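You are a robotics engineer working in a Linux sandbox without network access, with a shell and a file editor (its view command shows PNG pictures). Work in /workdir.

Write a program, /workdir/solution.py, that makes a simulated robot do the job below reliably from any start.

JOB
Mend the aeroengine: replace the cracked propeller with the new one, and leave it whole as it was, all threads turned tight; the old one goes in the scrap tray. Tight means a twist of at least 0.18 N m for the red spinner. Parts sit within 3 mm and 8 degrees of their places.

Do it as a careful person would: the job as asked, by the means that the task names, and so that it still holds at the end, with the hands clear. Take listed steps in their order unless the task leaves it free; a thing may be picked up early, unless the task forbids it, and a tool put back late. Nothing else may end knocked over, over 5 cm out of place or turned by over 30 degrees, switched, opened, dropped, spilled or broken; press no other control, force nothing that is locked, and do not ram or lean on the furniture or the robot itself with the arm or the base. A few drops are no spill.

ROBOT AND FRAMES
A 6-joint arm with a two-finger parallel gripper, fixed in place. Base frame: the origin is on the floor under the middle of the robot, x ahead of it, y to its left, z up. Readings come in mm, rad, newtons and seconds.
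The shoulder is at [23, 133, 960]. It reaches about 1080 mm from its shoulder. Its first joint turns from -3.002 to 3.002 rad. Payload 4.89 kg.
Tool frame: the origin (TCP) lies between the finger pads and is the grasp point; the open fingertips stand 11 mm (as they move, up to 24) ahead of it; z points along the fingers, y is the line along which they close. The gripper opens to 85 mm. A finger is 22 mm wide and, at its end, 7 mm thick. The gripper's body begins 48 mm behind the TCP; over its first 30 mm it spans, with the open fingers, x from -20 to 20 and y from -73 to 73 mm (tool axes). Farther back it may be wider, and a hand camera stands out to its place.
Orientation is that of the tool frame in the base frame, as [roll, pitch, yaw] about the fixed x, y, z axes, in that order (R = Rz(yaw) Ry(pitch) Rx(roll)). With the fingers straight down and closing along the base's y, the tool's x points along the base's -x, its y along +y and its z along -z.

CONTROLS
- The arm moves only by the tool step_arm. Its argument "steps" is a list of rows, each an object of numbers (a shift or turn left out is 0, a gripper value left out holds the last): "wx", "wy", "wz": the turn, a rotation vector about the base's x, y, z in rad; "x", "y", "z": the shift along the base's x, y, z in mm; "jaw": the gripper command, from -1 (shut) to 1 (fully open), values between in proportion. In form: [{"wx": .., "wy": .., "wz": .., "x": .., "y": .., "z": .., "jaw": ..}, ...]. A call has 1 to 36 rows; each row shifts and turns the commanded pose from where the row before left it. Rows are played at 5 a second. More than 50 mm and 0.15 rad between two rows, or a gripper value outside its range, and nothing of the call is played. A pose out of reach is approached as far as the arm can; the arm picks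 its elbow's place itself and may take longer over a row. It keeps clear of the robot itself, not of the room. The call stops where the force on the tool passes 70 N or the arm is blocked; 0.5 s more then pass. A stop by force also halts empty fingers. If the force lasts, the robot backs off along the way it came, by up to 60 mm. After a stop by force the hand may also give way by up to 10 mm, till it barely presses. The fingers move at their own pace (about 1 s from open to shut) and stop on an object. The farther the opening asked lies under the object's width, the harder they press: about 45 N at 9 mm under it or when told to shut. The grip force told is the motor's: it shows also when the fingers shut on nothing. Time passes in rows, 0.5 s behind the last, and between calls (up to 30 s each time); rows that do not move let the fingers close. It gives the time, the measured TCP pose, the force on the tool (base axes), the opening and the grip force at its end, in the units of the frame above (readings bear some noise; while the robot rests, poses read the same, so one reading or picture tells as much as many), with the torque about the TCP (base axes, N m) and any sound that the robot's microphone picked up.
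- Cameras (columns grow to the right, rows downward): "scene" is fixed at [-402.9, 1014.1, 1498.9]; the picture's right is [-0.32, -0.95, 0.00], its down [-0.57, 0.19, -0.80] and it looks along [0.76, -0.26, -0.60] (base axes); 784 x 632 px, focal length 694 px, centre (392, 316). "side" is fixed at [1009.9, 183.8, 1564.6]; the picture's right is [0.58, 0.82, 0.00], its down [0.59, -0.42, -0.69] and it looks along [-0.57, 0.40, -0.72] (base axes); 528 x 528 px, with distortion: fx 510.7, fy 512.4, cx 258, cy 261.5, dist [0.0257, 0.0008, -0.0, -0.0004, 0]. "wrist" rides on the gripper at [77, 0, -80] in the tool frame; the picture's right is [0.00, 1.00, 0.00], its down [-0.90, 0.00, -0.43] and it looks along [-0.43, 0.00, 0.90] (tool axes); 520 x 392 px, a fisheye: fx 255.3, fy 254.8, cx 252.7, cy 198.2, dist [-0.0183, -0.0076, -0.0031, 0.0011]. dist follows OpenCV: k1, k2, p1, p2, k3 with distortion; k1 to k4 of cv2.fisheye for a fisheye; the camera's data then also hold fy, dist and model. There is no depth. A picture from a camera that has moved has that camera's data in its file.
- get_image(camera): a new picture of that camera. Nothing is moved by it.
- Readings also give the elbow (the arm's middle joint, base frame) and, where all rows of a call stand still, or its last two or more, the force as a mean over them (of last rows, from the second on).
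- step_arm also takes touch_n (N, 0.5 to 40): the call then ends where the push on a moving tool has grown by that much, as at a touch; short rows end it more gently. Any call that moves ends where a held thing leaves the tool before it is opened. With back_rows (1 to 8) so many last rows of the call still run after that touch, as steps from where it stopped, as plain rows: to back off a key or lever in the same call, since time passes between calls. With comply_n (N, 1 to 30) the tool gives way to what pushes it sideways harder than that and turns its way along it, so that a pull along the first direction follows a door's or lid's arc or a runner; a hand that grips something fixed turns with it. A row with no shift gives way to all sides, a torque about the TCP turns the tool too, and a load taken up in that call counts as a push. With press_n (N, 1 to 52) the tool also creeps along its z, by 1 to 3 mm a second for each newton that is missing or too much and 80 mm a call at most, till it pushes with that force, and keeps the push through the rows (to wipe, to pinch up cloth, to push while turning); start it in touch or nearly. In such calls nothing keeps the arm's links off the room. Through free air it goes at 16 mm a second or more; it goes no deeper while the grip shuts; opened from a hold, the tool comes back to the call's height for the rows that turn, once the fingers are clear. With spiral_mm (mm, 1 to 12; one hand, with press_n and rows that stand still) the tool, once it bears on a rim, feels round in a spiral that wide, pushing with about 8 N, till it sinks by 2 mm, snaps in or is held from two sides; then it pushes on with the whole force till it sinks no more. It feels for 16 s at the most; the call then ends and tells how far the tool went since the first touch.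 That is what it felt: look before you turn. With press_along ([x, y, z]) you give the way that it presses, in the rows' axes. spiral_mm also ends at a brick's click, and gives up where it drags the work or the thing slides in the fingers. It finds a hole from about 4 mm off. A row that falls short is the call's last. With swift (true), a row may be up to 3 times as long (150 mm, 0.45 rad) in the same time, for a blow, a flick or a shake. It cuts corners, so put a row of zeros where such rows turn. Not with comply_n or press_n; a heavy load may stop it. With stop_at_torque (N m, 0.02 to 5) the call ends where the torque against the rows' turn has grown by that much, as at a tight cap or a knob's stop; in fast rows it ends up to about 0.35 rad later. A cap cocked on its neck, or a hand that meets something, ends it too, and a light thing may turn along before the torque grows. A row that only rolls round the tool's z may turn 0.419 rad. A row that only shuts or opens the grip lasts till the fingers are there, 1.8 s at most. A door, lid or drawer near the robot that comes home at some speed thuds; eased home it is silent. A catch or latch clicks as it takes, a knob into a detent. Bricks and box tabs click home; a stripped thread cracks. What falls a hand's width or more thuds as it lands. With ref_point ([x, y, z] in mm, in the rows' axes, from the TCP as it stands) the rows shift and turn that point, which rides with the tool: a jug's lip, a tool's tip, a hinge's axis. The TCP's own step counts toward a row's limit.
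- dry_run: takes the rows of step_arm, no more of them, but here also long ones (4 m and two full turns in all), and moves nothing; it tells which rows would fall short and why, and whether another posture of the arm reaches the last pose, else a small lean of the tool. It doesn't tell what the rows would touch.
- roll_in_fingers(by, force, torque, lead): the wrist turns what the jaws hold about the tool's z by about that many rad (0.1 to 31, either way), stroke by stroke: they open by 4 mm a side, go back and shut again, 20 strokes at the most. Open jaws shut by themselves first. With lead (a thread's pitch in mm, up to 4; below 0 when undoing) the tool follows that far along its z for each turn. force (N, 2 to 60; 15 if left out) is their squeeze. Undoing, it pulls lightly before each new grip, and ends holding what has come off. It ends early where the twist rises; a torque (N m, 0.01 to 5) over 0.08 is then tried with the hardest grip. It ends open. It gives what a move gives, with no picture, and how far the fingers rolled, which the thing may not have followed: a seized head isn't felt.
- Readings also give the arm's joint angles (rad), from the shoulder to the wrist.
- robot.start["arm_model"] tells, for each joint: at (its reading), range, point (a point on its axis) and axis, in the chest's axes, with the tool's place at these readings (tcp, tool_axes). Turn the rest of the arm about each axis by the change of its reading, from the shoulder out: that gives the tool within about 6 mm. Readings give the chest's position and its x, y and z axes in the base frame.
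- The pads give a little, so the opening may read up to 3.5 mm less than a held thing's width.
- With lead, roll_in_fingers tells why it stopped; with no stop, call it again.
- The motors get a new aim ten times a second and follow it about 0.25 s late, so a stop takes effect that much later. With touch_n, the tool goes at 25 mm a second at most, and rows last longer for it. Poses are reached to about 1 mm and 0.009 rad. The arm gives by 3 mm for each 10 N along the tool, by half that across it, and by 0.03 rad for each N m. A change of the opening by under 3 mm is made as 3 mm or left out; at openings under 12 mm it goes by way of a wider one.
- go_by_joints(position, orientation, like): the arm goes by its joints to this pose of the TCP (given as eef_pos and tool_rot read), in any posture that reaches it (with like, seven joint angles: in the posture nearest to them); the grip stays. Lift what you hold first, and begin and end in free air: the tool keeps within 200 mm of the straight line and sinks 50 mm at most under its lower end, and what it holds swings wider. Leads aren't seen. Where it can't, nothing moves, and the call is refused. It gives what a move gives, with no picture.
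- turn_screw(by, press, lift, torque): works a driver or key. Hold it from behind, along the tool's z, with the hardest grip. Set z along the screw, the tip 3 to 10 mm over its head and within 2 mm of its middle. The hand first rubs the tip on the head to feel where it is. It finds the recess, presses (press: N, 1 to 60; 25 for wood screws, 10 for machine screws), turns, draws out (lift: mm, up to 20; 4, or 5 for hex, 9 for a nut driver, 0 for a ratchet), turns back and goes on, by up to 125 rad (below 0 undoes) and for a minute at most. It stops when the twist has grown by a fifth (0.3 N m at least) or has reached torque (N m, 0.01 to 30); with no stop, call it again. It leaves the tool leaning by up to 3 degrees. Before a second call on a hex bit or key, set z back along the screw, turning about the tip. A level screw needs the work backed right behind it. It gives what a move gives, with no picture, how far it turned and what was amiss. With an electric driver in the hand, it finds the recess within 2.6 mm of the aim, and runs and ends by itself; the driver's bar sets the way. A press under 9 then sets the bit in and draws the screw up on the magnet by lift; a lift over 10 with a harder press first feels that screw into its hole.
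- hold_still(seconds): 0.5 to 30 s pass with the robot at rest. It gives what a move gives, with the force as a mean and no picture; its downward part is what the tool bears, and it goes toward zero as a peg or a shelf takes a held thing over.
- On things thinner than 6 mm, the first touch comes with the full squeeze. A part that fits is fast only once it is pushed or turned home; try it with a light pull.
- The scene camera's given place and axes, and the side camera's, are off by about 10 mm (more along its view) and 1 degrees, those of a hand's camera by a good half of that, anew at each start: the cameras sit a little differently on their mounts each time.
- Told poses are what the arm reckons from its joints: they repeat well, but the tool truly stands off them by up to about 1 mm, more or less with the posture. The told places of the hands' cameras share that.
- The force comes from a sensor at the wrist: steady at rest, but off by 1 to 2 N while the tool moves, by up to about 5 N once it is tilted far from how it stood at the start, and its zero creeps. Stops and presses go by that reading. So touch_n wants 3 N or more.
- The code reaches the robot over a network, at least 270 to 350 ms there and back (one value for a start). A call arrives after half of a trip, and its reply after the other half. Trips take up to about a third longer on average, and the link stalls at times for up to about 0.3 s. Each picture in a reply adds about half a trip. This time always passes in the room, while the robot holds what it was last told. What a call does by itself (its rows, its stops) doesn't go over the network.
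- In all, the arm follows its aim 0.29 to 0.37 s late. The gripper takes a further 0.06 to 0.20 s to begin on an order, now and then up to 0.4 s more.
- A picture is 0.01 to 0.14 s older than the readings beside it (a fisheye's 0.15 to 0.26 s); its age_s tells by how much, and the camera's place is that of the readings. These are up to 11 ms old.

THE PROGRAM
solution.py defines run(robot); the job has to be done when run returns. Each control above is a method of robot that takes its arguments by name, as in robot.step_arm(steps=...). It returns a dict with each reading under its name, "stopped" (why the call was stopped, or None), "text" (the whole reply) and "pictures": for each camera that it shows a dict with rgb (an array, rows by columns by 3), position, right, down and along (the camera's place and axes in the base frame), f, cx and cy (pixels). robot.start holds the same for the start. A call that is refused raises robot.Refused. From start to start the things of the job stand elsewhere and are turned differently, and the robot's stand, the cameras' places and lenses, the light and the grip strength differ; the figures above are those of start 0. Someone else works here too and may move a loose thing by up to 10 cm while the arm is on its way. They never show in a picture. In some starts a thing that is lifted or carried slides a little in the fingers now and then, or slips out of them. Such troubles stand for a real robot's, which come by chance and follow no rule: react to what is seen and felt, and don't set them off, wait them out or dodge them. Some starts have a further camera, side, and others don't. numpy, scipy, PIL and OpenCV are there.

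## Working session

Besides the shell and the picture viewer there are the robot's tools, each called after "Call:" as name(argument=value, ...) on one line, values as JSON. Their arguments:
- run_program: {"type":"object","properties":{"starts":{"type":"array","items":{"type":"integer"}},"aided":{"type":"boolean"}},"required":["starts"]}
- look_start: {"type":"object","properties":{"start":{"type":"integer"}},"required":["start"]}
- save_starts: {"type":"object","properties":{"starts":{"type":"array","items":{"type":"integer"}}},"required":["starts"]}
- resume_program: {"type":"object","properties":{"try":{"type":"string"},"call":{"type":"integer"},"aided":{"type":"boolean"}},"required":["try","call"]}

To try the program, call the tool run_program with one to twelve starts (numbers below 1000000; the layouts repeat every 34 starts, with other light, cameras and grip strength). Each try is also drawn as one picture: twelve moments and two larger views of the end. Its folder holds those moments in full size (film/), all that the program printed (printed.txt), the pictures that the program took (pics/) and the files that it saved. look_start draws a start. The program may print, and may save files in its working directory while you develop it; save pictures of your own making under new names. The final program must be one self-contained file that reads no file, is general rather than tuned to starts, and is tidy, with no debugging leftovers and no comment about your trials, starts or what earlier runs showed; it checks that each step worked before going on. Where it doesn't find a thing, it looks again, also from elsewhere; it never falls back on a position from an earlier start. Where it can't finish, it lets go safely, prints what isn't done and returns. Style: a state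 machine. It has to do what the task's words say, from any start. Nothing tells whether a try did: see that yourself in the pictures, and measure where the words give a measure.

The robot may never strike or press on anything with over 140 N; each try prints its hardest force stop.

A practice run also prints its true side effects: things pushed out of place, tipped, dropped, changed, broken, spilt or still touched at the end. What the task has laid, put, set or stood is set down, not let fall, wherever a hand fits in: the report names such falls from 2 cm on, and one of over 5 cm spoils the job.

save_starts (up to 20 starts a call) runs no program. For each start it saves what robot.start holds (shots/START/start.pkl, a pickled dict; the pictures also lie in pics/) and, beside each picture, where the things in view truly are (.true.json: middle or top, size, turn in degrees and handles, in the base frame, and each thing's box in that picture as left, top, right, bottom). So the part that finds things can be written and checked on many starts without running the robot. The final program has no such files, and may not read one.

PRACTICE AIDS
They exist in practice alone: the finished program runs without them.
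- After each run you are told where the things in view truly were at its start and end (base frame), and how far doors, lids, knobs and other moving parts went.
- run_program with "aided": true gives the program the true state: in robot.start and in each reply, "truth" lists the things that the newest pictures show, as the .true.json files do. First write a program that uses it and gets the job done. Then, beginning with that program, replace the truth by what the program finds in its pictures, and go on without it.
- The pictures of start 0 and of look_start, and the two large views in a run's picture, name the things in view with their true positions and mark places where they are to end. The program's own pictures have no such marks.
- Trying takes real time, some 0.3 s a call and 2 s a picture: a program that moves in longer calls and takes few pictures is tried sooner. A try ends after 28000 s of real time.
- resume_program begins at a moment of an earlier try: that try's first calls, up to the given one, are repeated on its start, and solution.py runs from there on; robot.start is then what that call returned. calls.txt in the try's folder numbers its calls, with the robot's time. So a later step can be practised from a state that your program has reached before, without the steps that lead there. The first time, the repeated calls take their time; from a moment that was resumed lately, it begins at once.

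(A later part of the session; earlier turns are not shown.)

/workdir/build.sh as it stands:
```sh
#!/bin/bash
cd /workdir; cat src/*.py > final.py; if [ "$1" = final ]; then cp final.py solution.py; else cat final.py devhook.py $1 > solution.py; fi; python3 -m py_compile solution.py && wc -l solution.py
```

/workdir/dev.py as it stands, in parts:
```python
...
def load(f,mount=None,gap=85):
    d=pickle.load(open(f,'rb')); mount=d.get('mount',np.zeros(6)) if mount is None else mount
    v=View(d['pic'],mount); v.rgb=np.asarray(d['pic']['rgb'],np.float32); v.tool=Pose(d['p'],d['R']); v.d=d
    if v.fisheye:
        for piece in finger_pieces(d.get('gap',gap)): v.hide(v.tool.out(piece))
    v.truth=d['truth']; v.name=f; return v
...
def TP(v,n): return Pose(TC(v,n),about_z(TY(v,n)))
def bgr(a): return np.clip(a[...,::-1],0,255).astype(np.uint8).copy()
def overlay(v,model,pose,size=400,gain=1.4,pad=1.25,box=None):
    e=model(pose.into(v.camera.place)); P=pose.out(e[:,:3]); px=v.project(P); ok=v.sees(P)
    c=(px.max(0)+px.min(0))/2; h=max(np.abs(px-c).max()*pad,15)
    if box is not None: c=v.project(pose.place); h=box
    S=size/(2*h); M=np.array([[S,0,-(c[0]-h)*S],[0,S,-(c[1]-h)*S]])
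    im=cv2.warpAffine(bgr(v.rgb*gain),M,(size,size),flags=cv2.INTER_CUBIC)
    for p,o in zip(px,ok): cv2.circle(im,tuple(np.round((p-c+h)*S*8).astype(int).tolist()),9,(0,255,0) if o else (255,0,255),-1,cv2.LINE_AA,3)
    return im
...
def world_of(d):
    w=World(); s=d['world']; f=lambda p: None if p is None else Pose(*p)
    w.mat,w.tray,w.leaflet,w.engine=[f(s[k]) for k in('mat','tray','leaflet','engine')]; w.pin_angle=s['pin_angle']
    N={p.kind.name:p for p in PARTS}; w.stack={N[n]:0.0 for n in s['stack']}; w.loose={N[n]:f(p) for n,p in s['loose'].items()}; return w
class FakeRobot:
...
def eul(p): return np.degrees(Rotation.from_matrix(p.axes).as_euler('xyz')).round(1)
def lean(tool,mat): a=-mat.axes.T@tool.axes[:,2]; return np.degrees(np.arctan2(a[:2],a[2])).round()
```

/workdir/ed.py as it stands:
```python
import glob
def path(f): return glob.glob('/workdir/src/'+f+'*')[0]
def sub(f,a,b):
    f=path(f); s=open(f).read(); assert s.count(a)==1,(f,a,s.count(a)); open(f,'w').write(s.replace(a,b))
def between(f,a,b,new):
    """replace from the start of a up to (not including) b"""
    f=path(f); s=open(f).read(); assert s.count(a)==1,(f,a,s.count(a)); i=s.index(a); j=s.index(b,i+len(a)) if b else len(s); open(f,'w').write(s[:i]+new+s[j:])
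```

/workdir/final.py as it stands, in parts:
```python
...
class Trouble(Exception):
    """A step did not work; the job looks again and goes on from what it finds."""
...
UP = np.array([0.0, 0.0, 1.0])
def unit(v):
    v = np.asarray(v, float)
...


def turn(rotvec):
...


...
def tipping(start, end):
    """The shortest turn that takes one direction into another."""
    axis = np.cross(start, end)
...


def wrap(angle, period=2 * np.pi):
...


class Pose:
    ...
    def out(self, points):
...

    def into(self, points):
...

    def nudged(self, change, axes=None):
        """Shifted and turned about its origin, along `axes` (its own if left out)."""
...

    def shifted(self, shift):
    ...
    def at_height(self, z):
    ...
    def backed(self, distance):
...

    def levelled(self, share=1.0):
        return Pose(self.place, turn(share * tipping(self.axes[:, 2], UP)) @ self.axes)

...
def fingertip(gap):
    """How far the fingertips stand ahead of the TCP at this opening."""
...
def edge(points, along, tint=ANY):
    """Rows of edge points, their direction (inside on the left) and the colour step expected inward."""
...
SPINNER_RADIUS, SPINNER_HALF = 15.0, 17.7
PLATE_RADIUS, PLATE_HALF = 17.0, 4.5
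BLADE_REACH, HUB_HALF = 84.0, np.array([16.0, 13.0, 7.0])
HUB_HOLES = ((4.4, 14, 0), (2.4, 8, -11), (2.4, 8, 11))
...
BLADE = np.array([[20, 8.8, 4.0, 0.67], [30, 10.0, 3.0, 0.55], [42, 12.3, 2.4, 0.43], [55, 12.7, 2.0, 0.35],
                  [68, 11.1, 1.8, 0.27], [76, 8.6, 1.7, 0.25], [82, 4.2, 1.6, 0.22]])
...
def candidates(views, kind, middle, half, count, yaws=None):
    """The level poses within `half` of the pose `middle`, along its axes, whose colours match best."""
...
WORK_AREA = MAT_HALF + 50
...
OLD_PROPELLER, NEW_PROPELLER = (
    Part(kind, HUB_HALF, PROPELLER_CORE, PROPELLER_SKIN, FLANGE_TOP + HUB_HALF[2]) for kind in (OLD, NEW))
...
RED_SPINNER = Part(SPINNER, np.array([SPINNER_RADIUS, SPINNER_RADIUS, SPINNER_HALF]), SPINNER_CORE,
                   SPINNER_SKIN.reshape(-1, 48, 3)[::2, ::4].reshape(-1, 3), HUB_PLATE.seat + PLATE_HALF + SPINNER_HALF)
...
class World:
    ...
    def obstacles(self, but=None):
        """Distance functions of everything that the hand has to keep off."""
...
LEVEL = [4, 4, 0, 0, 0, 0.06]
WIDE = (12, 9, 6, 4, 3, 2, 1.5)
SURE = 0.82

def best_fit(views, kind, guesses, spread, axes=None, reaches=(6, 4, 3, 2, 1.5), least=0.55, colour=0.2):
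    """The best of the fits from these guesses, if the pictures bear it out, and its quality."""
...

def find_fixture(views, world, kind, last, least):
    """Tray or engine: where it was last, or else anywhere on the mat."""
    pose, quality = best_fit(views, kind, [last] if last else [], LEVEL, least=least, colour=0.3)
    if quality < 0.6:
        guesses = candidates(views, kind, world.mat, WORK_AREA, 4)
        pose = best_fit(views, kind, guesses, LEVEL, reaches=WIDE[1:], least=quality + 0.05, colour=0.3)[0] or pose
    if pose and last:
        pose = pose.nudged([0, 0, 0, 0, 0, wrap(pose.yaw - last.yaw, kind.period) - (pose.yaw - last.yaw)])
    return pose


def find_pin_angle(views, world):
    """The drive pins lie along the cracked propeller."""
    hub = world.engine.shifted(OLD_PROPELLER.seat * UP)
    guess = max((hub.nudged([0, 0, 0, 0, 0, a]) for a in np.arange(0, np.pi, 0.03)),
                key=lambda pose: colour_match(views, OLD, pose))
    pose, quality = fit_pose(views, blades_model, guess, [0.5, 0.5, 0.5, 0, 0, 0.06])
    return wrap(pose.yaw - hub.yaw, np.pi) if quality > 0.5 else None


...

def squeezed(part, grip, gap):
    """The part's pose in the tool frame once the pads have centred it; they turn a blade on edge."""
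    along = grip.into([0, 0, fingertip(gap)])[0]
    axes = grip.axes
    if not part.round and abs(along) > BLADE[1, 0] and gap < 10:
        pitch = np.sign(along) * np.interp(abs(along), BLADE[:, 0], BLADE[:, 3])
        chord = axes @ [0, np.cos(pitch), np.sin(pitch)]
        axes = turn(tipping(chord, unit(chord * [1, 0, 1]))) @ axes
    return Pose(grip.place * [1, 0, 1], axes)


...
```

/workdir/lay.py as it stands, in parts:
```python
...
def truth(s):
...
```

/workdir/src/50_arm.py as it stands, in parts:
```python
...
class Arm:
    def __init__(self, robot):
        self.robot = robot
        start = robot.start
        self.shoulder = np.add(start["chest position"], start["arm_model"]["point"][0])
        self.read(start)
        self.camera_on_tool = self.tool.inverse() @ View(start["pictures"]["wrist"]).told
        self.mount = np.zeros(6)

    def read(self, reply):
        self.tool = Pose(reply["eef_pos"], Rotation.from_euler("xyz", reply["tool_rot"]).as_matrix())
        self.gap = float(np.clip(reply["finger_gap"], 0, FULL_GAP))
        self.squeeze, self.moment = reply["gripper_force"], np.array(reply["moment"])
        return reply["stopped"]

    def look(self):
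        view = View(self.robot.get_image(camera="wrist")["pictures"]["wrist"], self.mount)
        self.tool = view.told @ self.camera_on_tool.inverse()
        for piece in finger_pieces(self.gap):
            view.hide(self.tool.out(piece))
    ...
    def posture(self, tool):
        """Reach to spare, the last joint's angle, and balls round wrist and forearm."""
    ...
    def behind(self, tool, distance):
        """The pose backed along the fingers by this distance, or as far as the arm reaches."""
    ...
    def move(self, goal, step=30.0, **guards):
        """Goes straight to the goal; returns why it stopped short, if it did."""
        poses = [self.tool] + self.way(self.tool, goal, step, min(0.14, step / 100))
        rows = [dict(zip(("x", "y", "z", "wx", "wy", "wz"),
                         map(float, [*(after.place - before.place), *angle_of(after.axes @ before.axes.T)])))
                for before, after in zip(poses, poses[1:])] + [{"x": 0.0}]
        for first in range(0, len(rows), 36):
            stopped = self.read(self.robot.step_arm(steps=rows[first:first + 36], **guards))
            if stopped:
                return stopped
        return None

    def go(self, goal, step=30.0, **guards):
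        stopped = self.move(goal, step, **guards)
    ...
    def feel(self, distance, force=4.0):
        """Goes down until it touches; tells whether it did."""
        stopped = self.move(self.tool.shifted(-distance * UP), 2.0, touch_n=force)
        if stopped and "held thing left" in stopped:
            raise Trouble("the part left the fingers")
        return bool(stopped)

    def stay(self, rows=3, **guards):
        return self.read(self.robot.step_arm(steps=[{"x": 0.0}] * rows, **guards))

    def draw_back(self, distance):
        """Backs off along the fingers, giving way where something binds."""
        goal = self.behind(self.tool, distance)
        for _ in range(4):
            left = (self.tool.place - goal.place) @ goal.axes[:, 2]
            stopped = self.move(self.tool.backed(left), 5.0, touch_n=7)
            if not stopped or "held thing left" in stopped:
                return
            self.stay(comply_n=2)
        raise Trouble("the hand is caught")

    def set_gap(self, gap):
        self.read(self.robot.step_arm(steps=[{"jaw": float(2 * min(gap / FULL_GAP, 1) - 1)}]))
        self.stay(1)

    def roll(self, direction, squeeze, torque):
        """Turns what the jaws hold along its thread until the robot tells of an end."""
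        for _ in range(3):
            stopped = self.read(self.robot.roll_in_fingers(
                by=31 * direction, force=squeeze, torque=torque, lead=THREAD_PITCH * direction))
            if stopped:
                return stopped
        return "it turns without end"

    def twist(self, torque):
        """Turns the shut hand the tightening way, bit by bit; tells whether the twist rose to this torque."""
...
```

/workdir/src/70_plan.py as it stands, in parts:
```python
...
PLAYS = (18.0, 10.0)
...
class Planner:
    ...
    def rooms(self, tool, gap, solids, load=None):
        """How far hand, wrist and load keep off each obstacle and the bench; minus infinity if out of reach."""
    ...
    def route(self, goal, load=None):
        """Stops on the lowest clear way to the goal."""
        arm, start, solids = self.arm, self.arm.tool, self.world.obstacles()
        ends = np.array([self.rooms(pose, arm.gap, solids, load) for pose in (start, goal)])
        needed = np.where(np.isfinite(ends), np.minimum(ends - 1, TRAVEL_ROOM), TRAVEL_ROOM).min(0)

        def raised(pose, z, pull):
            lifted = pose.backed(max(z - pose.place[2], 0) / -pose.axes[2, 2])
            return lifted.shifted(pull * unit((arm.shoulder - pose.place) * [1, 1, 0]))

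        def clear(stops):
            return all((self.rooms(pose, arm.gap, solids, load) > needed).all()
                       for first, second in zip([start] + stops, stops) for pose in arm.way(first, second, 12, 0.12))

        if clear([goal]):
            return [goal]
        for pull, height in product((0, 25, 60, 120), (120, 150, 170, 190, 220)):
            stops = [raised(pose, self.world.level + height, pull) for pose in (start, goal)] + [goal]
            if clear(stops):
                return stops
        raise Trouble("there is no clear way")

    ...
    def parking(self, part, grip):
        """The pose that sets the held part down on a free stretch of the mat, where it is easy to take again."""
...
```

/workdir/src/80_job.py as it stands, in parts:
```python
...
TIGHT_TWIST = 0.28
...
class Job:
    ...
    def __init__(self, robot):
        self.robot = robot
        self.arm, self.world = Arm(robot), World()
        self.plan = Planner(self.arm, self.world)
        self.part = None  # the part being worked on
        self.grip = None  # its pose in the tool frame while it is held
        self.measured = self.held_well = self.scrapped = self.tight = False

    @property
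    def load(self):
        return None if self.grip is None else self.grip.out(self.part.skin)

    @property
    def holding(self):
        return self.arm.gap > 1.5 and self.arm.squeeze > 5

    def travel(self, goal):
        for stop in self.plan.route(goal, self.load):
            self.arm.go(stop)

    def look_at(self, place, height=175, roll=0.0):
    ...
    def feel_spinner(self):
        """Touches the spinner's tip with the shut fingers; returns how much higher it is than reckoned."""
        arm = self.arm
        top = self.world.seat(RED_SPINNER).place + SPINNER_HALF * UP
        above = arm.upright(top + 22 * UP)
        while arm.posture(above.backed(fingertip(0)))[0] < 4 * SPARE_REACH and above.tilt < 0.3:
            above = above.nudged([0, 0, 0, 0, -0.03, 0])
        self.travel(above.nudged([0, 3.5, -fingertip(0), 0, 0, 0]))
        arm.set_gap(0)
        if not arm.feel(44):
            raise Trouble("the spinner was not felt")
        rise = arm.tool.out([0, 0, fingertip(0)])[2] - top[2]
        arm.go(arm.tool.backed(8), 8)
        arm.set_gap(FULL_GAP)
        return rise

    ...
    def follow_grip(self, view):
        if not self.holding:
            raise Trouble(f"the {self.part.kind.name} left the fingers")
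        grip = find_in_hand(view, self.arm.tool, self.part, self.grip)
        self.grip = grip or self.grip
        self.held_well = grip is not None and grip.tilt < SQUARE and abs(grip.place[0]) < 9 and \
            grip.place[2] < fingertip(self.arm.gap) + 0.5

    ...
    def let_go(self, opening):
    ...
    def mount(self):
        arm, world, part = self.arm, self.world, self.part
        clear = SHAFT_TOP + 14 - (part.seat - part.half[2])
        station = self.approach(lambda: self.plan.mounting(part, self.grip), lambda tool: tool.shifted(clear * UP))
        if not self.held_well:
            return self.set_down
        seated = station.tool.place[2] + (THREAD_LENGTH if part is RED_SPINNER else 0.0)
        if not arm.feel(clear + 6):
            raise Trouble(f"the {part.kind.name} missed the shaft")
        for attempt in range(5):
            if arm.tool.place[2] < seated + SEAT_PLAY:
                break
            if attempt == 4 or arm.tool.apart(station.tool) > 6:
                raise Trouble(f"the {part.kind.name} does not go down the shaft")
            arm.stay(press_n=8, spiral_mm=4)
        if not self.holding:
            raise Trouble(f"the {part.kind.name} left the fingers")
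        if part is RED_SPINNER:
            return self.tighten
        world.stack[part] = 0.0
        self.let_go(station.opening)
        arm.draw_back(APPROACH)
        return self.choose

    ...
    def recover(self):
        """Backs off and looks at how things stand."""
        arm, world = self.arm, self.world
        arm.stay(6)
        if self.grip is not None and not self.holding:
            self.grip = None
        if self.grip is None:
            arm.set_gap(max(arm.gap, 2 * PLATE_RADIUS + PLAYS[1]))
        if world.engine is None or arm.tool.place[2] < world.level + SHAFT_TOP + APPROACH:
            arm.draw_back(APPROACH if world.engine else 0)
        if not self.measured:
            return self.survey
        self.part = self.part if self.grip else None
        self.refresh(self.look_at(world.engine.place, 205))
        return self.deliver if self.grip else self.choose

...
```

```bash
cd /workdir && cat > t28.py <<'EOF'
from dev import *
v=load('runs/019_start43/022.pkl'); w=world_of(v.d); a=Arm(FakeRobot()); a.tool=v.tool; a.gap=5.6; pl=Planner(a,w)
print(a.tool.place, list(w.loose), w.leaflet.place)
grip=Pose([-47.2,0,17.1],Rotation.from_euler('xyz',[112.8,.2,-179.6],degrees=True).as_matrix())
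st=pl.parking(NEW_PROPELLER,grip); goal=a.behind(st.tool,55); load_=grip.out(NEW_PROPELLER.skin); S=w.obstacles()
print(goal.place,eul(goal),lean(goal,w.mat), a.posture(goal)[:2]); print(pl.rooms(goal,5.6,S,load_)); print(pl.rooms(a.tool,5.6,S,load_))
for z in (120,150,190):
    g=goal.backed((w.level+z-goal.place[2])/-goal.axes[2,2]); print(z,g.place,pl.rooms(g,5.6,S,load_))
    g=goal.at_height(w.level+z); print(z,g.place,pl.rooms(g,5.6,S,load_))
p=TP(v,'new propeller'); print(v.truth['new propeller'])
cv2.imwrite('v/a.png',np.hstack([cv2.resize(bgr(v.rgb*1.3),None,fx=1.5,fy=1.5),overlay(v,propeller_model,v.tool@grip,588)]))
EOF
python3 t28.py
```

```text
[454.94 718.52 868.69] [Part(kind=Kind(name='spinner', model=<function spinner_model at 0x7f869cac7560>, pattern=[(array([[  4.  ,   0.  ],
       [  3.86,   1.04],
       [  3.46,   2.  ],
       [  2.83,   2.83],
       [  2.  ,   3.46],
       [  1.04,   3.86],
       [  0.  ,   4.  ],
       [ -1.04,   3.86],
       [ -2.  ,   3.46],
       [ -2.83,   2.83],
       [ -3.46,   2.  ],
       [ -3.86,   1.04],
       [ -4.  ,   0.  ],
       [ -3.86,  -1.04],
       [ -3.46,  -2.  ],
       [ -2.83,  -2.83],
       [ -2.  ,  -3.46],
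       [ -1.04,  -3.86],
       [ -0.  ,  -4.  ],
       [  1.04,  -3.86],
       [  2.  ,  -3.46],
       [  2.83,  -2.83],
       [  3.46,  -2.  ],
       [  3.86,  -1.04],
       [  8.  ,   0.  ],
       [  7.73,   2.07],
       [  6.93,   4.  ],
       [  5.66,   5.66],
       [  4.  ,   6.93],
       [  2.07,   7.73],
       [  0.  ,   8.  ],
       [ -2.07,   7.73],
       [ -4.  ,   6.93],
       [ -5.66,   5.66],
       [ -6.93,   4.  ],
       [ -7.73,   2.07],
       [ -8.  ,   0.  ],
       [ -7.73,  -2.07],
       [ -6.93,  -4.  ],
       [ -5.66,  -5.66],
       [ -4.  ,  -6.93],
       [ -2.07,  -7.73],
       [ -0.  ,  -8.  ],
       [  2.07,  -7.73],
       [  4.  ,  -6.93],
       [  5.66,  -5.66],
       [  6.93,  -4.  ],
       [  7.73,  -2.07],
       [ 12.  ,   0.  ],
       [ 11.59,   3.11],
       [ 10.39,   6.  ],
       [  8.49,   8.49],
       [  6.  ,  10.39],
       [  3.11,  11.59],
       [  0.  ,  12.  ],
       [ -3.11,  11.59],
       [ -6.  ,  10.39],
       [ -8.49,   8.49],
       [-10.39,   6.  ],
       [-11.59,   3.11],
       [-12.  ,   0.  ],
       [-11.59,  -3.11],
       [-10.39,  -6.  ],
       [ -8.49,  -8.49],
       [ -6.  , -10.39],
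       [ -3.11, -11.59],
       [ -0.  , -12.  ],
       [  3.11, -11.59],
       [  6.  , -10.39],
       [  8.49,  -8.49],
       [ 10.39,  -6.  ],
       [ 11.59,  -3.11]]), (1.3, -0.25, 4.5, 0.55, 0.5, 9), 1), (array([[ 26.  ,   0.  ],
       [ 25.11,   6.73],
       [ 22.52,  13.  ],
       [ 18.38,  18.38],
       [ 13.  ,  22.52],
       [  6.73,  25.11],
       [  0.  ,  26.  ],
       [ -6.73,  25.11],
       [-13.  ,  22.52],
       [-18.38,  18.38],
       [-22.52,  13.  ],
       [-25.11,   6.73],
       [-26.  ,   0.  ],
       [-25.11,  -6.73],
       [-22.52, -13.  ],
       [-18.38, -18.38],
       [-13.  , -22.52],
       [ -6.73, -25.11],
       [ -0.  , -26.  ],
       [  6.73, -25.11],
       [ 13.  , -22.52],
       [ 18.38, -18.38],
       [ 22.52, -13.  ],
       [ 25.11,  -6.73]]), (1.3, -0.25, 4.5, 0.55, 0.5, 9), -1)], height=0, period=0.0, step=2.0), half=array([15. , 15. , 17.7]), core=array([[ 15.  ,   0.  , -17.7 ],
       [ 14.87,   1.96, -17.7 ],
       [ 14.49,   3.88, -17.7 ],
       ...,
       [  0.  ,  -0.  ,  17.7 ],
       [  0.  ,  -0.  ,  17.7 ],
       [  0.  ,  -0.  ,  17.7 ]], shape=(1296, 3)), skin=array([[ 15.  ,   0.  , -17.7 ],
       [ 12.99,   7.5 , -17.7 ],
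       [  7.5 ,  12.99, -17.7 ],
       [  0.  ,  15.  , -17.7 ],
       [ -7.5 ,  12.99, -17.7 ],
       [-12.99,   7.5 , -17.7 ],
       [-15.  ,   0.  , -17.7 ],
       [-12.99,  -7.5 , -17.7 ],
       [ -7.5 , -12.99, -17.7 ],
       [ -0.  , -15.  , -17.7 ],
       [  7.5 , -12.99, -17.7 ],
       [ 12.99,  -7.5 , -17.7 ],
       [ 14.86,   0.  ,  -2.88],
       [ 12.87,   7.43,  -2.88],
       [  7.43,  12.87,  -2.88],
       [  0.  ,  14.86,  -2.88],
       [ -7.43,  12.87,  -2.88],
       [-12.87,   7.43,  -2.88],
       [-14.86,   0.  ,  -2.88],
       [-12.87,  -7.43,  -2.88],
       [ -7.43, -12.87,  -2.88],
       [ -0.  , -14.86,  -2.88],
       [  7.43, -12.87,  -2.88],
       [ 12.87,  -7.43,  -2.88],
       [ 13.75,   0.  ,   2.6 ],
       [ 11.9 ,   6.87,   2.6 ],
       [  6.87,  11.9 ,   2.6 ],
       [  0.  ,  13.75,   2.6 ],
       [ -6.87,  11.9 ,   2.6 ],
       [-11.9 ,   6.87,   2.6 ],
       [-13.75,   0.  ,   2.6 ],
       [-11.9 ,  -6.87,   2.6 ],
       [ -6.87, -11.9 ,   2.6 ],
       [ -0.  , -13.75,   2.6 ],
       [  6.87, -11.9 ,   2.6 ],
       [ 11.9 ,  -6.87,   2.6 ],
       [ 11.64,   0.  ,   7.59],
       [ 10.08,   5.82,   7.59],
       [  5.82,  10.08,   7.59],
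       [  0.  ,  11.64,   7.59],
       [ -5.82,  10.08,   7.59],
       [-10.08,   5.82,   7.59],
       [-11.64,   0.  ,   7.59],
       [-10.08,  -5.82,   7.59],
       [ -5.82, -10.08,   7.59],
       [ -0.  , -11.64,   7.59],
       [  5.82, -10.08,   7.59],
       [ 10.08,  -5.82,   7.59],
       [  8.79,   0.  ,  11.82],
       [  7.62,   4.4 ,  11.82],
       [  4.4 ,   7.62,  11.82],
       [  0.  ,   8.79,  11.82],
       [ -4.4 ,   7.62,  11.82],
       [ -7.62,   4.4 ,  11.82],
       [ -8.79,   0.  ,  11.82],
       [ -7.62,  -4.4 ,  11.82],
       [ -4.4 ,  -7.62,  11.82],
       [ -0.  ,  -8.79,  11.82],
       [  4.4 ,  -7.62,  11.82],
       [  7.62,  -4.4 ,  11.82],
       [  5.54,   0.  ,  15.02],
       [  4.8 ,   2.77,  15.02],
       [  2.77,   4.8 ,  15.02],
       [  0.  ,   5.54,  15.02],
       [ -2.77,   4.8 ,  15.02],
       [ -4.8 ,   2.77,  15.02],
       [ -5.54,   0.  ,  15.02],
       [ -4.8 ,  -2.77,  15.02],
       [ -2.77,  -4.8 ,  15.02],
       [ -0.  ,  -5.54,  15.02],
       [  2.77,  -4.8 ,  15.02],
       [  4.8 ,  -2.77,  15.02],
       [  2.34,   0.  ,  17.02],
       [  2.02,   1.17,  17.02],
       [  1.17,   2.02,  17.02],
       [  0.  ,   2.34,  17.02],
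       [ -1.17,   2.02,  17.02],
       [ -2.02,   1.17,  17.02],
       [ -2.34,   0.  ,  17.02],
       [ -2.02,  -1.17,  17.02],
       [ -1.17,  -2.02,  17.02],
       [ -0.  ,  -2.34,  17.02],
       [  1.17,  -2.02,  17.02],
       [  2.02,  -1.17,  17.02],
       [  0.  ,   0.  ,  17.7 ],
       [  0.  ,   0.  ,  17.7 ],
       [  0.  ,   0.  ,  17.7 ],
       [  0.  ,   0.  ,  17.7 ],
       [ -0.  ,   0.  ,  17.7 ],
       [ -0.  ,   0.  ,  17.7 ],
       [ -0.  ,   0.  ,  17.7 ],
       [ -0.  ,  -0.  ,  17.7 ],
       [ -0.  ,  -0.  ,  17.7 ],
       [ -0.  ,  -0.  ,  17.7 ],
       [  0.  ,  -0.  ,  17.7 ],
       [  0.  ,  -0.  ,  17.7 ]]), seat=np.float64(128.7)), Part(kind=Kind(name='hub plate', model=<function plate_model at 0x7f869cac7600>, pattern=[(array([[  8.  ,   0.  ],
       [  7.73,   2.07],
       [  6.93,   4.  ],
       [  5.66,   5.66],
       [  4.  ,   6.93],
       [  2.07,   7.73],
       [  0.  ,   8.  ],
       [ -2.07,   7.73],
       [ -4.  ,   6.93],
       [ -5.66,   5.66],
       [ -6.93,   4.  ],
       [ -7.73,   2.07],
       [ -8.  ,   0.  ],
       [ -7.73,  -2.07],
       [ -6.93,  -4.  ],
       [ -5.66,  -5.66],
       [ -4.  ,  -6.93],
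       [ -2.07,  -7.73],
       [ -0.  ,  -8.  ],
       [  2.07,  -7.73],
       [  4.  ,  -6.93],
       [  5.66,  -5.66],
       [  6.93,  -4.  ],
       [  7.73,  -2.07],
       [ 11.  ,   0.  ],
       [ 10.63,   2.85],
       [  9.53,   5.5 ],
       [  7.78,   7.78],
       [  5.5 ,   9.53],
       [  2.85,  10.63],
       [  0.  ,  11.  ],
       [ -2.85,  10.63],
       [ -5.5 ,   9.53],
       [ -7.78,   7.78],
       [ -9.53,   5.5 ],
       [-10.63,   2.85],
       [-11.  ,   0.  ],
       [-10.63,  -2.85],
       [ -9.53,  -5.5 ],
       [ -7.78,  -7.78],
       [ -5.5 ,  -9.53],
       [ -2.85, -10.63],
       [ -0.  , -11.  ],
       [  2.85, -10.63],
       [  5.5 ,  -9.53],
       [  7.78,  -7.78],
       [  9.53,  -5.5 ],
       [ 10.63,  -2.85],
       [ 14.  ,   0.  ],
       [ 13.52,   3.62],
       [ 12.12,   7.  ],
       [  9.9 ,   9.9 ],
       [  7.  ,  12.12],
       [  3.62,  13.52],
       [  0.  ,  14.  ],
       [ -3.62,  13.52],
       [ -7.  ,  12.12],
       [ -9.9 ,   9.9 ],
       [-12.12,   7.  ],
       [-13.52,   3.62],
       [-14.  ,   0.  ],
       [-13.52,  -3.62],
       [-12.12,  -7.  ],
       [ -9.9 ,  -9.9 ],
       [ -7.  , -12.12],
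       [ -3.62, -13.52],
       [ -0.  , -14.  ],
       [  3.62, -13.52],
       [  7.  , -12.12],
       [  9.9 ,  -9.9 ],
       [ 12.12,  -7.  ],
       [ 13.52,  -3.62]]), (0.08, -0.1, 4.5, 0.14, 0.18, 9), 1), (array([[ 23.  ,   0.  ],
       [ 22.22,   5.95],
       [ 19.92,  11.5 ],
       [ 16.26,  16.26],
       [ 11.5 ,  19.92],
       [  5.95,  22.22],
       [  0.  ,  23.  ],
       [ -5.95,  22.22],
       [-11.5 ,  19.92],
       [-16.26,  16.26],
       [-19.92,  11.5 ],
       [-22.22,   5.95],
       [-23.  ,   0.  ],
       [-22.22,  -5.95],
       [-19.92, -11.5 ],
       [-16.26, -16.26],
       [-11.5 , -19.92],
       [ -5.95, -22.22],
       [ -0.  , -23.  ],
       [  5.95, -22.22],
       [ 11.5 , -19.92],
       [ 16.26, -16.26],
       [ 19.92, -11.5 ],
       [ 22.22,  -5.95]]), (0.08, -0.1, 4.5, 0.14, 0.18, 9), -1)], height=4.5, period=0.0, step=2.0), half=array([17. , 17. ,  4.5]), core=array([[17.  ,  0.  , -4.5 ],
       [16.85,  2.22, -4.5 ],
       [16.42,  4.4 , -4.5 ],
       ...,
       [15.71, -6.51,  4.5 ],
       [16.42, -4.4 ,  4.5 ],
       [16.85, -2.22,  4.5 ]], shape=(480, 3)), skin=array([[ 17.  ,   0.  ,  -4.5 ],
       [ 14.72,   8.5 ,  -4.5 ],
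       [  8.5 ,  14.72,  -4.5 ],
       [  0.  ,  17.  ,  -4.5 ],
       [ -8.5 ,  14.72,  -4.5 ],
       [-14.72,   8.5 ,  -4.5 ],
       [-17.  ,   0.  ,  -4.5 ],
       [-14.72,  -8.5 ,  -4.5 ],
       [ -8.5 , -14.72,  -4.5 ],
       [ -0.  , -17.  ,  -4.5 ],
       [  8.5 , -14.72,  -4.5 ],
       [ 14.72,  -8.5 ,  -4.5 ],
       [ 17.  ,   0.  ,   4.5 ],
       [ 14.72,   8.5 ,   4.5 ],
       [  8.5 ,  14.72,   4.5 ],
       [  0.  ,  17.  ,   4.5 ],
       [ -8.5 ,  14.72,   4.5 ],
       [-14.72,   8.5 ,   4.5 ],
       [-17.  ,   0.  ,   4.5 ],
       [-14.72,  -8.5 ,   4.5 ],
       [ -8.5 , -14.72,   4.5 ],
       [ -0.  , -17.  ,   4.5 ],
       [  8.5 , -14.72,   4.5 ],
       [ 14.72,  -8.5 ,   4.5 ]]), seat=np.float64(106.5)), Part(kind=Kind(name='cracked propeller', model=<function propeller_model at 0x7f869cac77e0>, pattern=[(array([[ 10.,  -6.],
       [ 10.,   0.],
       [ 10.,   6.],
       [ 14.,  -6.],
       [ 14.,   0.],
       [ 14.,   6.],
       [ 18.,  -6.],
       [ 18.,   0.],
       [ 18.,   6.],
       [ 22.,  -6.],
       [ 22.,   0.],
       [ 22.,   6.],
       [ 26.,  -6.],
       [ 26.,   0.],
       [ 26.,   6.],
       [ 30.,  -6.],
       [ 30.,   0.],
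       [ 30.,   6.],
       [ 34.,  -6.],
       [ 34.,   0.],
       [ 34.,   6.],
       [ 38.,  -6.],
       [ 38.,   0.],
       [ 38.,   6.],
       [ 42.,  -6.],
       [ 42.,   0.],
       [ 42.,   6.],
       [ 46.,  -6.],
       [ 46.,   0.],
       [ 46.,   6.],
       [ 50.,  -6.],
       [ 50.,   0.],
       [ 50.,   6.],
       [ 54.,  -6.],
       [ 54.,   0.],
       [ 54.,   6.],
       [ 58.,  -6.],
       [ 58.,   0.],
       [ 58.,   6.],
       [ 62.,  -6.],
       [ 62.,   0.],
       [ 62.,   6.],
       [ 66.,  -6.],
       [ 66.,   0.],
       [ 66.,   6.],
       [-10.,   6.],
       [-10.,  -0.],
       [-10.,  -6.],
       [-14.,   6.],
       [-14.,  -0.],
       [-14.,  -6.],
       [-18.,   6.],
       [-18.,  -0.],
       [-18.,  -6.],
       [-22.,   6.],
       [-22.,  -0.],
       [-22.,  -6.],
       [-26.,   6.],
       [-26.,  -0.],
       [-26.,  -6.],
       [-30.,   6.],
       [-30.,  -0.],
       [-30.,  -6.],
       [-34.,   6.],
       [-34.,  -0.],
       [-34.,  -6.],
       [-38.,   6.],
       [-38.,  -0.],
       [-38.,  -6.],
       [-42.,   6.],
       [-42.,  -0.],
       [-42.,  -6.],
       [-46.,   6.],
       [-46.,  -0.],
       [-46.,  -6.],
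       [-50.,   6.],
       [-50.,  -0.],
       [-50.,  -6.],
       [-54.,   6.],
       [-54.,  -0.],
       [-54.,  -6.],
       [-58.,   6.],
       [-58.,  -0.],
       [-58.,  -6.],
       [-62.,   6.],
       [-62.,  -0.],
       [-62.,  -6.],
       [-66.,   6.],
       [-66.,  -0.],
       [-66.,  -6.]]), (0.41, -0.34, 3.7, 0.17, 0.19, 0.65), 1), (array([[ 10., -20.],
       [ 10., -16.],
       [ 10.,  16.],
       [ 10.,  20.],
       [ 14., -20.],
       [ 14., -16.],
       [ 14.,  16.],
       [ 14.,  20.],
       [ 18., -20.],
       [ 18., -16.],
       [ 18.,  16.],
       [ 18.,  20.],
       [ 22., -20.],
       [ 22., -16.],
       [ 22.,  16.],
       [ 22.,  20.],
       [ 26., -20.],
       [ 26., -16.],
       [ 26.,  16.],
       [ 26.,  20.],
       [ 30., -20.],
       [ 30., -16.],
       [ 30.,  16.],
       [ 30.,  20.],
       [ 34., -20.],
       [ 34., -16.],
       [ 34.,  16.],
       [ 34.,  20.],
       [ 38., -20.],
       [ 38., -16.],
       [ 38.,  16.],
       [ 38.,  20.],
       [ 42., -20.],
       [ 42., -16.],
       [ 42.,  16.],
       [ 42.,  20.],
       [ 46., -20.],
       [ 46., -16.],
       [ 46.,  16.],
       [ 46.,  20.],
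       [ 50., -20.],
       [ 50., -16.],
       [ 50.,  16.],
       [ 50.,  20.],
       [ 54., -20.],
       [ 54., -16.],
       [ 54.,  16.],
       [ 54.,  20.],
       [ 58., -20.],
       [ 58., -16.],
       [ 58.,  16.],
       [ 58.,  20.],
       [ 62., -20.],
       [ 62., -16.],
       [ 62.,  16.],
       [ 62.,  20.],
       [ 66., -20.],
       [ 66., -16.],
       [ 66.,  16.],
       [ 66.,  20.],
       [-10.,  20.],
       [-10.,  16.],
       [-10., -16.],
       [-10., -20.],
       [-14.,  20.],
       [-14.,  16.],
       [-14., -16.],
       [-14., -20.],
       [-18.,  20.],
       [-18.,  16.],
       [-18., -16.],
       [-18., -20.],
       [-22.,  20.],
       [-22.,  16.],
       [-22., -16.],
       [-22., -20.],
       [-26.,  20.],
       [-26.,  16.],
       [-26., -16.],
       [-26., -20.],
       [-30.,  20.],
       [-30.,  16.],
       [-30., -16.],
       [-30., -20.],
       [-34.,  20.],
       [-34.,  16.],
       [-34., -16.],
       [-34., -20.],
       [-38.,  20.],
       [-38.,  16.],
       [-38., -16.],
       [-38., -20.],
       [-42.,  20.],
       [-42.,  16.],
       [-42., -16.],
       [-42., -20.],
       [-46.,  20.],
       [-46.,  16.],
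       [-46., -16.],
       [-46., -20.],
       [-50.,  20.],
       [-50.,  16.],
       [-50., -16.],
       [-50., -20.],
       [-54.,  20.],
       [-54.,  16.],
       [-54., -16.],
       [-54., -20.],
       [-58.,  20.],
       [-58.,  16.],
       [-58., -16.],
       [-58., -20.],
       [-62.,  20.],
       [-62.,  16.],
       [-62., -16.],
       [-62., -20.],
       [-66.,  20.],
       [-66.,  16.],
       [-66., -16.],
       [-66., -20.]]), (0.41, -0.34, 3.7, 0.17, 0.19, 0.65), -0.6), (array([[ 74.,  -3.],
       [ 74.,   0.],
       [ 74.,   3.],
       [ 78.,  -3.],
       [ 78.,   0.],
       [ 78.,   3.],
       [ 82.,  -3.],
       [ 82.,   0.],
       [ 82.,   3.],
       [-74.,   3.],
       [-74.,  -0.],
       [-74.,  -3.],
       [-78.,   3.],
       [-78.,  -0.],
       [-78.,  -3.],
       [-82.,   3.],
       [-82.,  -0.],
       [-82.,  -3.]]), (0.41, -0.34, 3.7, 0.17, 0.19, 0.65), -0.2)], height=1, period=3.141592653589793, step=2.0), half=array([16., 13.,  7.]), core=array([[ 20.  ,   6.9 ,   5.46],
       [ 20.  ,   6.02,   6.09],
       [ 20.  ,   4.73,   6.3 ],
       ...,
       [ 16.  , -13.  ,  -4.2 ],
       [ 16.  , -13.  ,  -5.13],
       [ 16.  , -13.  ,  -6.07]], shape=(2196, 3)), skin=array([[ 20.  ,   6.9 ,   5.46],
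       [ 20.  ,  -2.48,   3.14],
       [ 20.  ,  -6.9 ,  -5.46],
       [ 20.  ,   2.48,  -3.14],
       [ 32.4 ,   9.05,   5.25],
       [ 32.4 ,  -1.45,   2.49],
       [ 32.4 ,  -9.05,  -5.25],
       [ 32.4 ,   1.45,  -2.49],
       [ 44.8 ,  11.35,   4.97],
       [ 44.8 ,  -0.93,   2.12],
       [ 44.8 , -11.35,  -4.97],
       [ 44.8 ,   0.93,  -2.12],
       [ 57.2 ,  11.73,   4.1 ],
       [ 57.2 ,  -0.65,   1.86],
       [ 57.2 , -11.73,  -4.1 ],
       [ 57.2 ,   0.65,  -1.86],
       [ 69.6 ,  10.23,   2.79],
       [ 69.6 ,  -0.47,   1.72],
       [ 69.6 , -10.23,  -2.79],
       [ 69.6 ,   0.47,  -1.72],
       [ 82.  ,   4.1 ,   0.92],
       [ 82.  ,  -0.35,   1.56],
       [ 82.  ,  -4.1 ,  -0.92],
       [ 82.  ,   0.35,  -1.56],
       [-20.  ,  -6.9 ,   5.46],
       [-20.  ,   2.48,   3.14],
       [-20.  ,   6.9 ,  -5.46],
       [-20.  ,  -2.48,  -3.14],
       [-32.4 ,  -9.05,   5.25],
       [-32.4 ,   1.45,   2.49],
       [-32.4 ,   9.05,  -5.25],
       [-32.4 ,  -1.45,  -2.49],
       [-44.8 , -11.35,   4.97],
       [-44.8 ,   0.93,   2.12],
       [-44.8 ,  11.35,  -4.97],
       [-44.8 ,  -0.93,  -2.12],
       [-57.2 , -11.73,   4.1 ],
       [-57.2 ,   0.65,   1.86],
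       [-57.2 ,  11.73,  -4.1 ],
       [-57.2 ,  -0.65,  -1.86],
       [-69.6 , -10.23,   2.79],
       [-69.6 ,   0.47,   1.72],
       [-69.6 ,  10.23,  -2.79],
       [-69.6 ,  -0.47,  -1.72],
       [-82.  ,  -4.1 ,   0.92],
       [-82.  ,   0.35,   1.56],
       [-82.  ,   4.1 ,  -0.92],
       [-82.  ,  -0.35,  -1.56],
       [-16.  , -13.  ,  -7.  ],
       [-16.  , -13.  ,   7.  ],
       [-16.  ,  13.  ,  -7.  ],
       [-16.  ,  13.  ,   7.  ],
       [ 16.  , -13.  ,  -7.  ],
       [ 16.  , -13.  ,   7.  ],
       [ 16.  ,  13.  ,  -7.  ],
       [ 16.  ,  13.  ,   7.  ]]), seat=np.float64(95.0))] [314.45 788.85 783.34]
[424.17 700.16 846.5 ] [ 128.4    0.2 -155.5] [ 49. -26.] (np.float64(237.2439155483803), np.float64(-0.3883471372219423))
[ 41.4   45.74  56.01  63.97  98.94  77.61  22.76  19.06  13.38  41.85  75.3  202.27 287.56 169.28 171.08 107.24 158.14 176.99 196.6   77.43]
[ 57.14  60.17  68.97  64.91 117.61  89.93  35.07  25.4   49.74  87.59 109.77 357.76 313.08 296.5  301.57  85.2  227.99 215.92 329.3  139.35]
120 [456.77 627.99 909.34] [ 83.35  31.07  20.84  13.29  52.37  40.26  38.91  32.29  32.7   46.19  59.84 259.27 251.92 195.38 194.54 193.64 143.11 154.87 229.61 140.27]
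120 [424.17 700.16 909.34] [ 96.84  68.25  79.61  81.   113.14  87.65  46.65  43.31  48.71  68.6  101.55 245.05 314.13 217.43 218.91 115.68 188.89 204.54 241.53 140.27]
150 [472.33 593.54 939.34] [113.35  55.19  49.54  17.37  69.69  70.79  75.5   67.13  60.32  63.22  69.71 256.06 239.02 187.6  187.2  235.95 155.46 146.13 220.   170.27]
150 [424.17 700.16 939.34] [125.66  86.77  92.13  92.38 127.06 105.    74.29  71.48  76.35  91.51 118.24 267.85 323.62 242.41 243.76 121.12 208.31 219.02 265.16 170.27]
190 [493.08 547.61 979.34] [153.39  99.66  96.5   73.59 111.94 122.15 132.96 123.74 109.45 100.35 107.07 246.54 236.49 192.94 193.06 292.34 180.98 156.12 221.3  210.27]
190 [424.17 700.16 979.34] [164.75 118.98 118.98 107.15 152.98 135.21 112.75 110.22 114.92 126.75 147.21 299.95 340.   277.03 278.24 127.55 237.37 242.19 298.21 210.27]
{'name': 'new propeller', 'centre': [492.0, 750.0, 859.0], 'size': [168.0, 26.0, 14.0], 'yaw': 41.0, 'tilt': 68, 'foot_top_z': [844.0, 874.0]}
```

View /workdir/v/a.png

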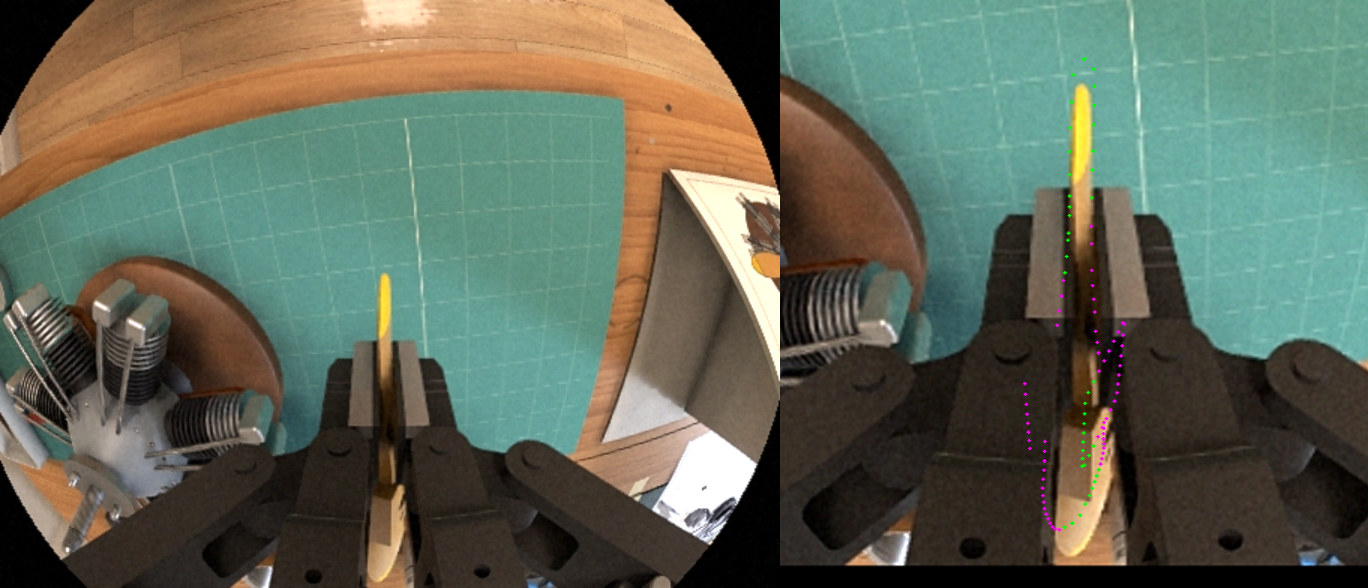

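```bash
cd /workdir && python3 - <<'EOF'
from ed import *
sub('00_head','''    def levelled(self, share=1.0):
        return Pose(self.place, turn(share * tipping(self.axes[:, 2], UP)) @ self.axes)''','''    def levelled(self):
        return Pose(self.place, turn(tipping(self.axes[:, 2], UP)) @ self.axes)''')
sub('50_arm','''        self.read(start)
''','''        self.held = 0.0  # the width of what the fingers hold
        self.read(start)
''')
sub('50_arm','''        self.squeeze, self.moment = reply["gripper_force"], np.array(reply["moment"])
        return reply["stopped"]
''','''        self.squeeze, self.moment = reply["gripper_force"], np.array(reply["moment"])
        stopped = reply["stopped"] or ""
        if self.held and (self.gap < 0.6 * self.held or "held thing left" in stopped):
            self.held = 0.0
            raise Trouble("the part slipped out of the fingers")
        return stopped
''')
sub('50_arm','''                return stopped
        return None

    def go''','''                return stopped
        return ""

    def go''')
between('50_arm','        stopped = self.move(self.tool.shifted(-distance * UP)','    def stay','''        return bool(self.move(self.tool.shifted(-distance * UP), 2.0, touch_n=force))

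''')
sub('50_arm','''            stopped = self.move(self.tool.backed(left), 5.0, touch_n=7)
            if not stopped or "held thing left" in stopped:
''','''            if not self.move(self.tool.backed(left), 5.0, touch_n=7):
''')
sub('50_arm','''    def set_gap(self, gap):
''','''    def set_gap(self, gap):
        self.held = 0.0
''')
sub('50_arm','''    def roll(self, direction, squeeze, torque):
        """Turns what the jaws hold along its thread until the robot tells of an end."""
''','''    def close(self, width):
        """Shuts the fingers; tells whether they hold something about this wide."""
        self.set_gap(0)
        if self.squeeze > 5 and abs(self.gap - width) < 4.5:
            self.held = self.gap
        return self.held > 0

    def roll(self, direction, squeeze, torque):
        """Turns what the jaws hold along its thread until the robot tells of an end."""
        self.held = 0.0
''')
sub('70_plan','''        def raised(pose, z, pull):
            lifted = pose.backed(max(z - pose.place[2], 0) / -pose.axes[2, 2])
            return lifted.shifted(pull * unit((arm.shoulder - pose.place) * [1, 1, 0]))
''','''        def raised(pose, z, pull, slanted):
            way = pose.axes[:, 2] / pose.axes[2, 2] if slanted else UP
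            return pose.shifted(max(z - pose.place[2], 0) * way + pull * unit((arm.shoulder - pose.place) * [1, 1, 0]))
''')
sub('70_plan','''        for pull, height in product((0, 25, 60, 120), (120, 150, 170, 190, 220)):
            stops = [raised(pose, self.world.level + height, pull) for pose in (start, goal)] + [goal]
''','''        for pull, height, slanted in product((0, 25, 60, 120), (120, 150, 170, 190, 220, 260), (False, True)):
            stops = [raised(pose, self.world.level + height, pull, slanted) for pose in (start, goal)] + [goal]
''')
sub('80_job','''    @property
    def holding(self):
        return self.arm.gap > 1.5 and self.arm.squeeze > 5

''','')
sub('80_job','''        if not self.holding:
            raise Trouble(f"the {self.part.kind.name} left the fingers")
        grip = find_in_hand''','''        grip = find_in_hand''')
sub('80_job','''        arm.set_gap(0)
        if not self.holding:
            raise Trouble(f"the fingers missed the {part.kind.name}")
        self.grip = squeezed(part, grip, arm.gap)
''','''        by_blade = abs(grip.into([0, 0, fingertip(0)])[0]) > BLADE[1, 0]
        if not arm.close(BLADE_THICK if by_blade else 2 * part.half[1]):
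            raise Trouble(f"the fingers missed the {part.kind.name}")
        self.grip = squeezed(grip, by_blade)
''')
sub('80_job','''        if not self.holding:
            raise Trouble(f"the {part.kind.name} left the fingers")
        if part is RED_SPINNER:''','''        if part is RED_SPINNER:''')
sub('80_job','''            arm.set_gap(0)
            self.tight = self.holding and arm.twist(TIGHT_TWIST)''','''            self.tight = arm.close(2 * SPINNER_RADIUS) and arm.twist(TIGHT_TWIST)''')
sub('80_job','''        if self.grip is not None and not self.holding:
            self.grip = None
        if self.grip is None:
            arm.set_gap(max(arm.gap, 2 * PLATE_RADIUS + PLAYS[1]))
''','''        if self.grip is None or not arm.held:
            self.let_go(max(arm.gap, 2 * PLATE_RADIUS + PLAYS[1]))
''')
sub('30_models','BLADE_REACH, HUB_HALF = 84.0, np.array([16.0, 13.0, 7.0])','BLADE_REACH, BLADE_THICK, HUB_HALF = 84.0, 6.0, np.array([16.0, 13.0, 7.0])')
between('65_sight','def squeezed','        pitch = np.sign','''def squeezed(grip, by_blade):
    """The part's pose in the tool frame once the pads have centred it; they turn a blade on edge."""
    axes = grip.axes
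    if by_blade:
        along = grip.into([0, 0, fingertip(0)])[0]
''')
between('65_sight','def find_fixture','def find_pin_angle','''def find_fixture(views, world, kind, last, least):
    """Tray or engine: where it was last or near there, or at first anywhere on the mat."""
    pose, quality = best_fit(views, kind, [last] if last else [], LEVEL, least=least, colour=0.3)
    if quality < 0.7:
        guesses = candidates(views, kind, *((last, (MOVED_BY, MOVED_BY)) if last else (world.mat, WORK_AREA)), 4)
        better = quality + (0.15 if last else 0.05)
        pose = best_fit(views, kind, guesses, LEVEL, reaches=WIDE[1:], least=better, colour=0.3)[0] or pose
    if pose and last:
        pose = pose.nudged([0, 0, 0, 0, 0, wrap(pose.yaw - last.yaw, kind.period) - (pose.yaw - last.yaw)])
    return pose


''')
sub('65_sight','SURE = 0.82','SURE, MOVED_BY = 0.82, 120.0')
EOF
./build.sh
```

```text
1549 solution.py
```

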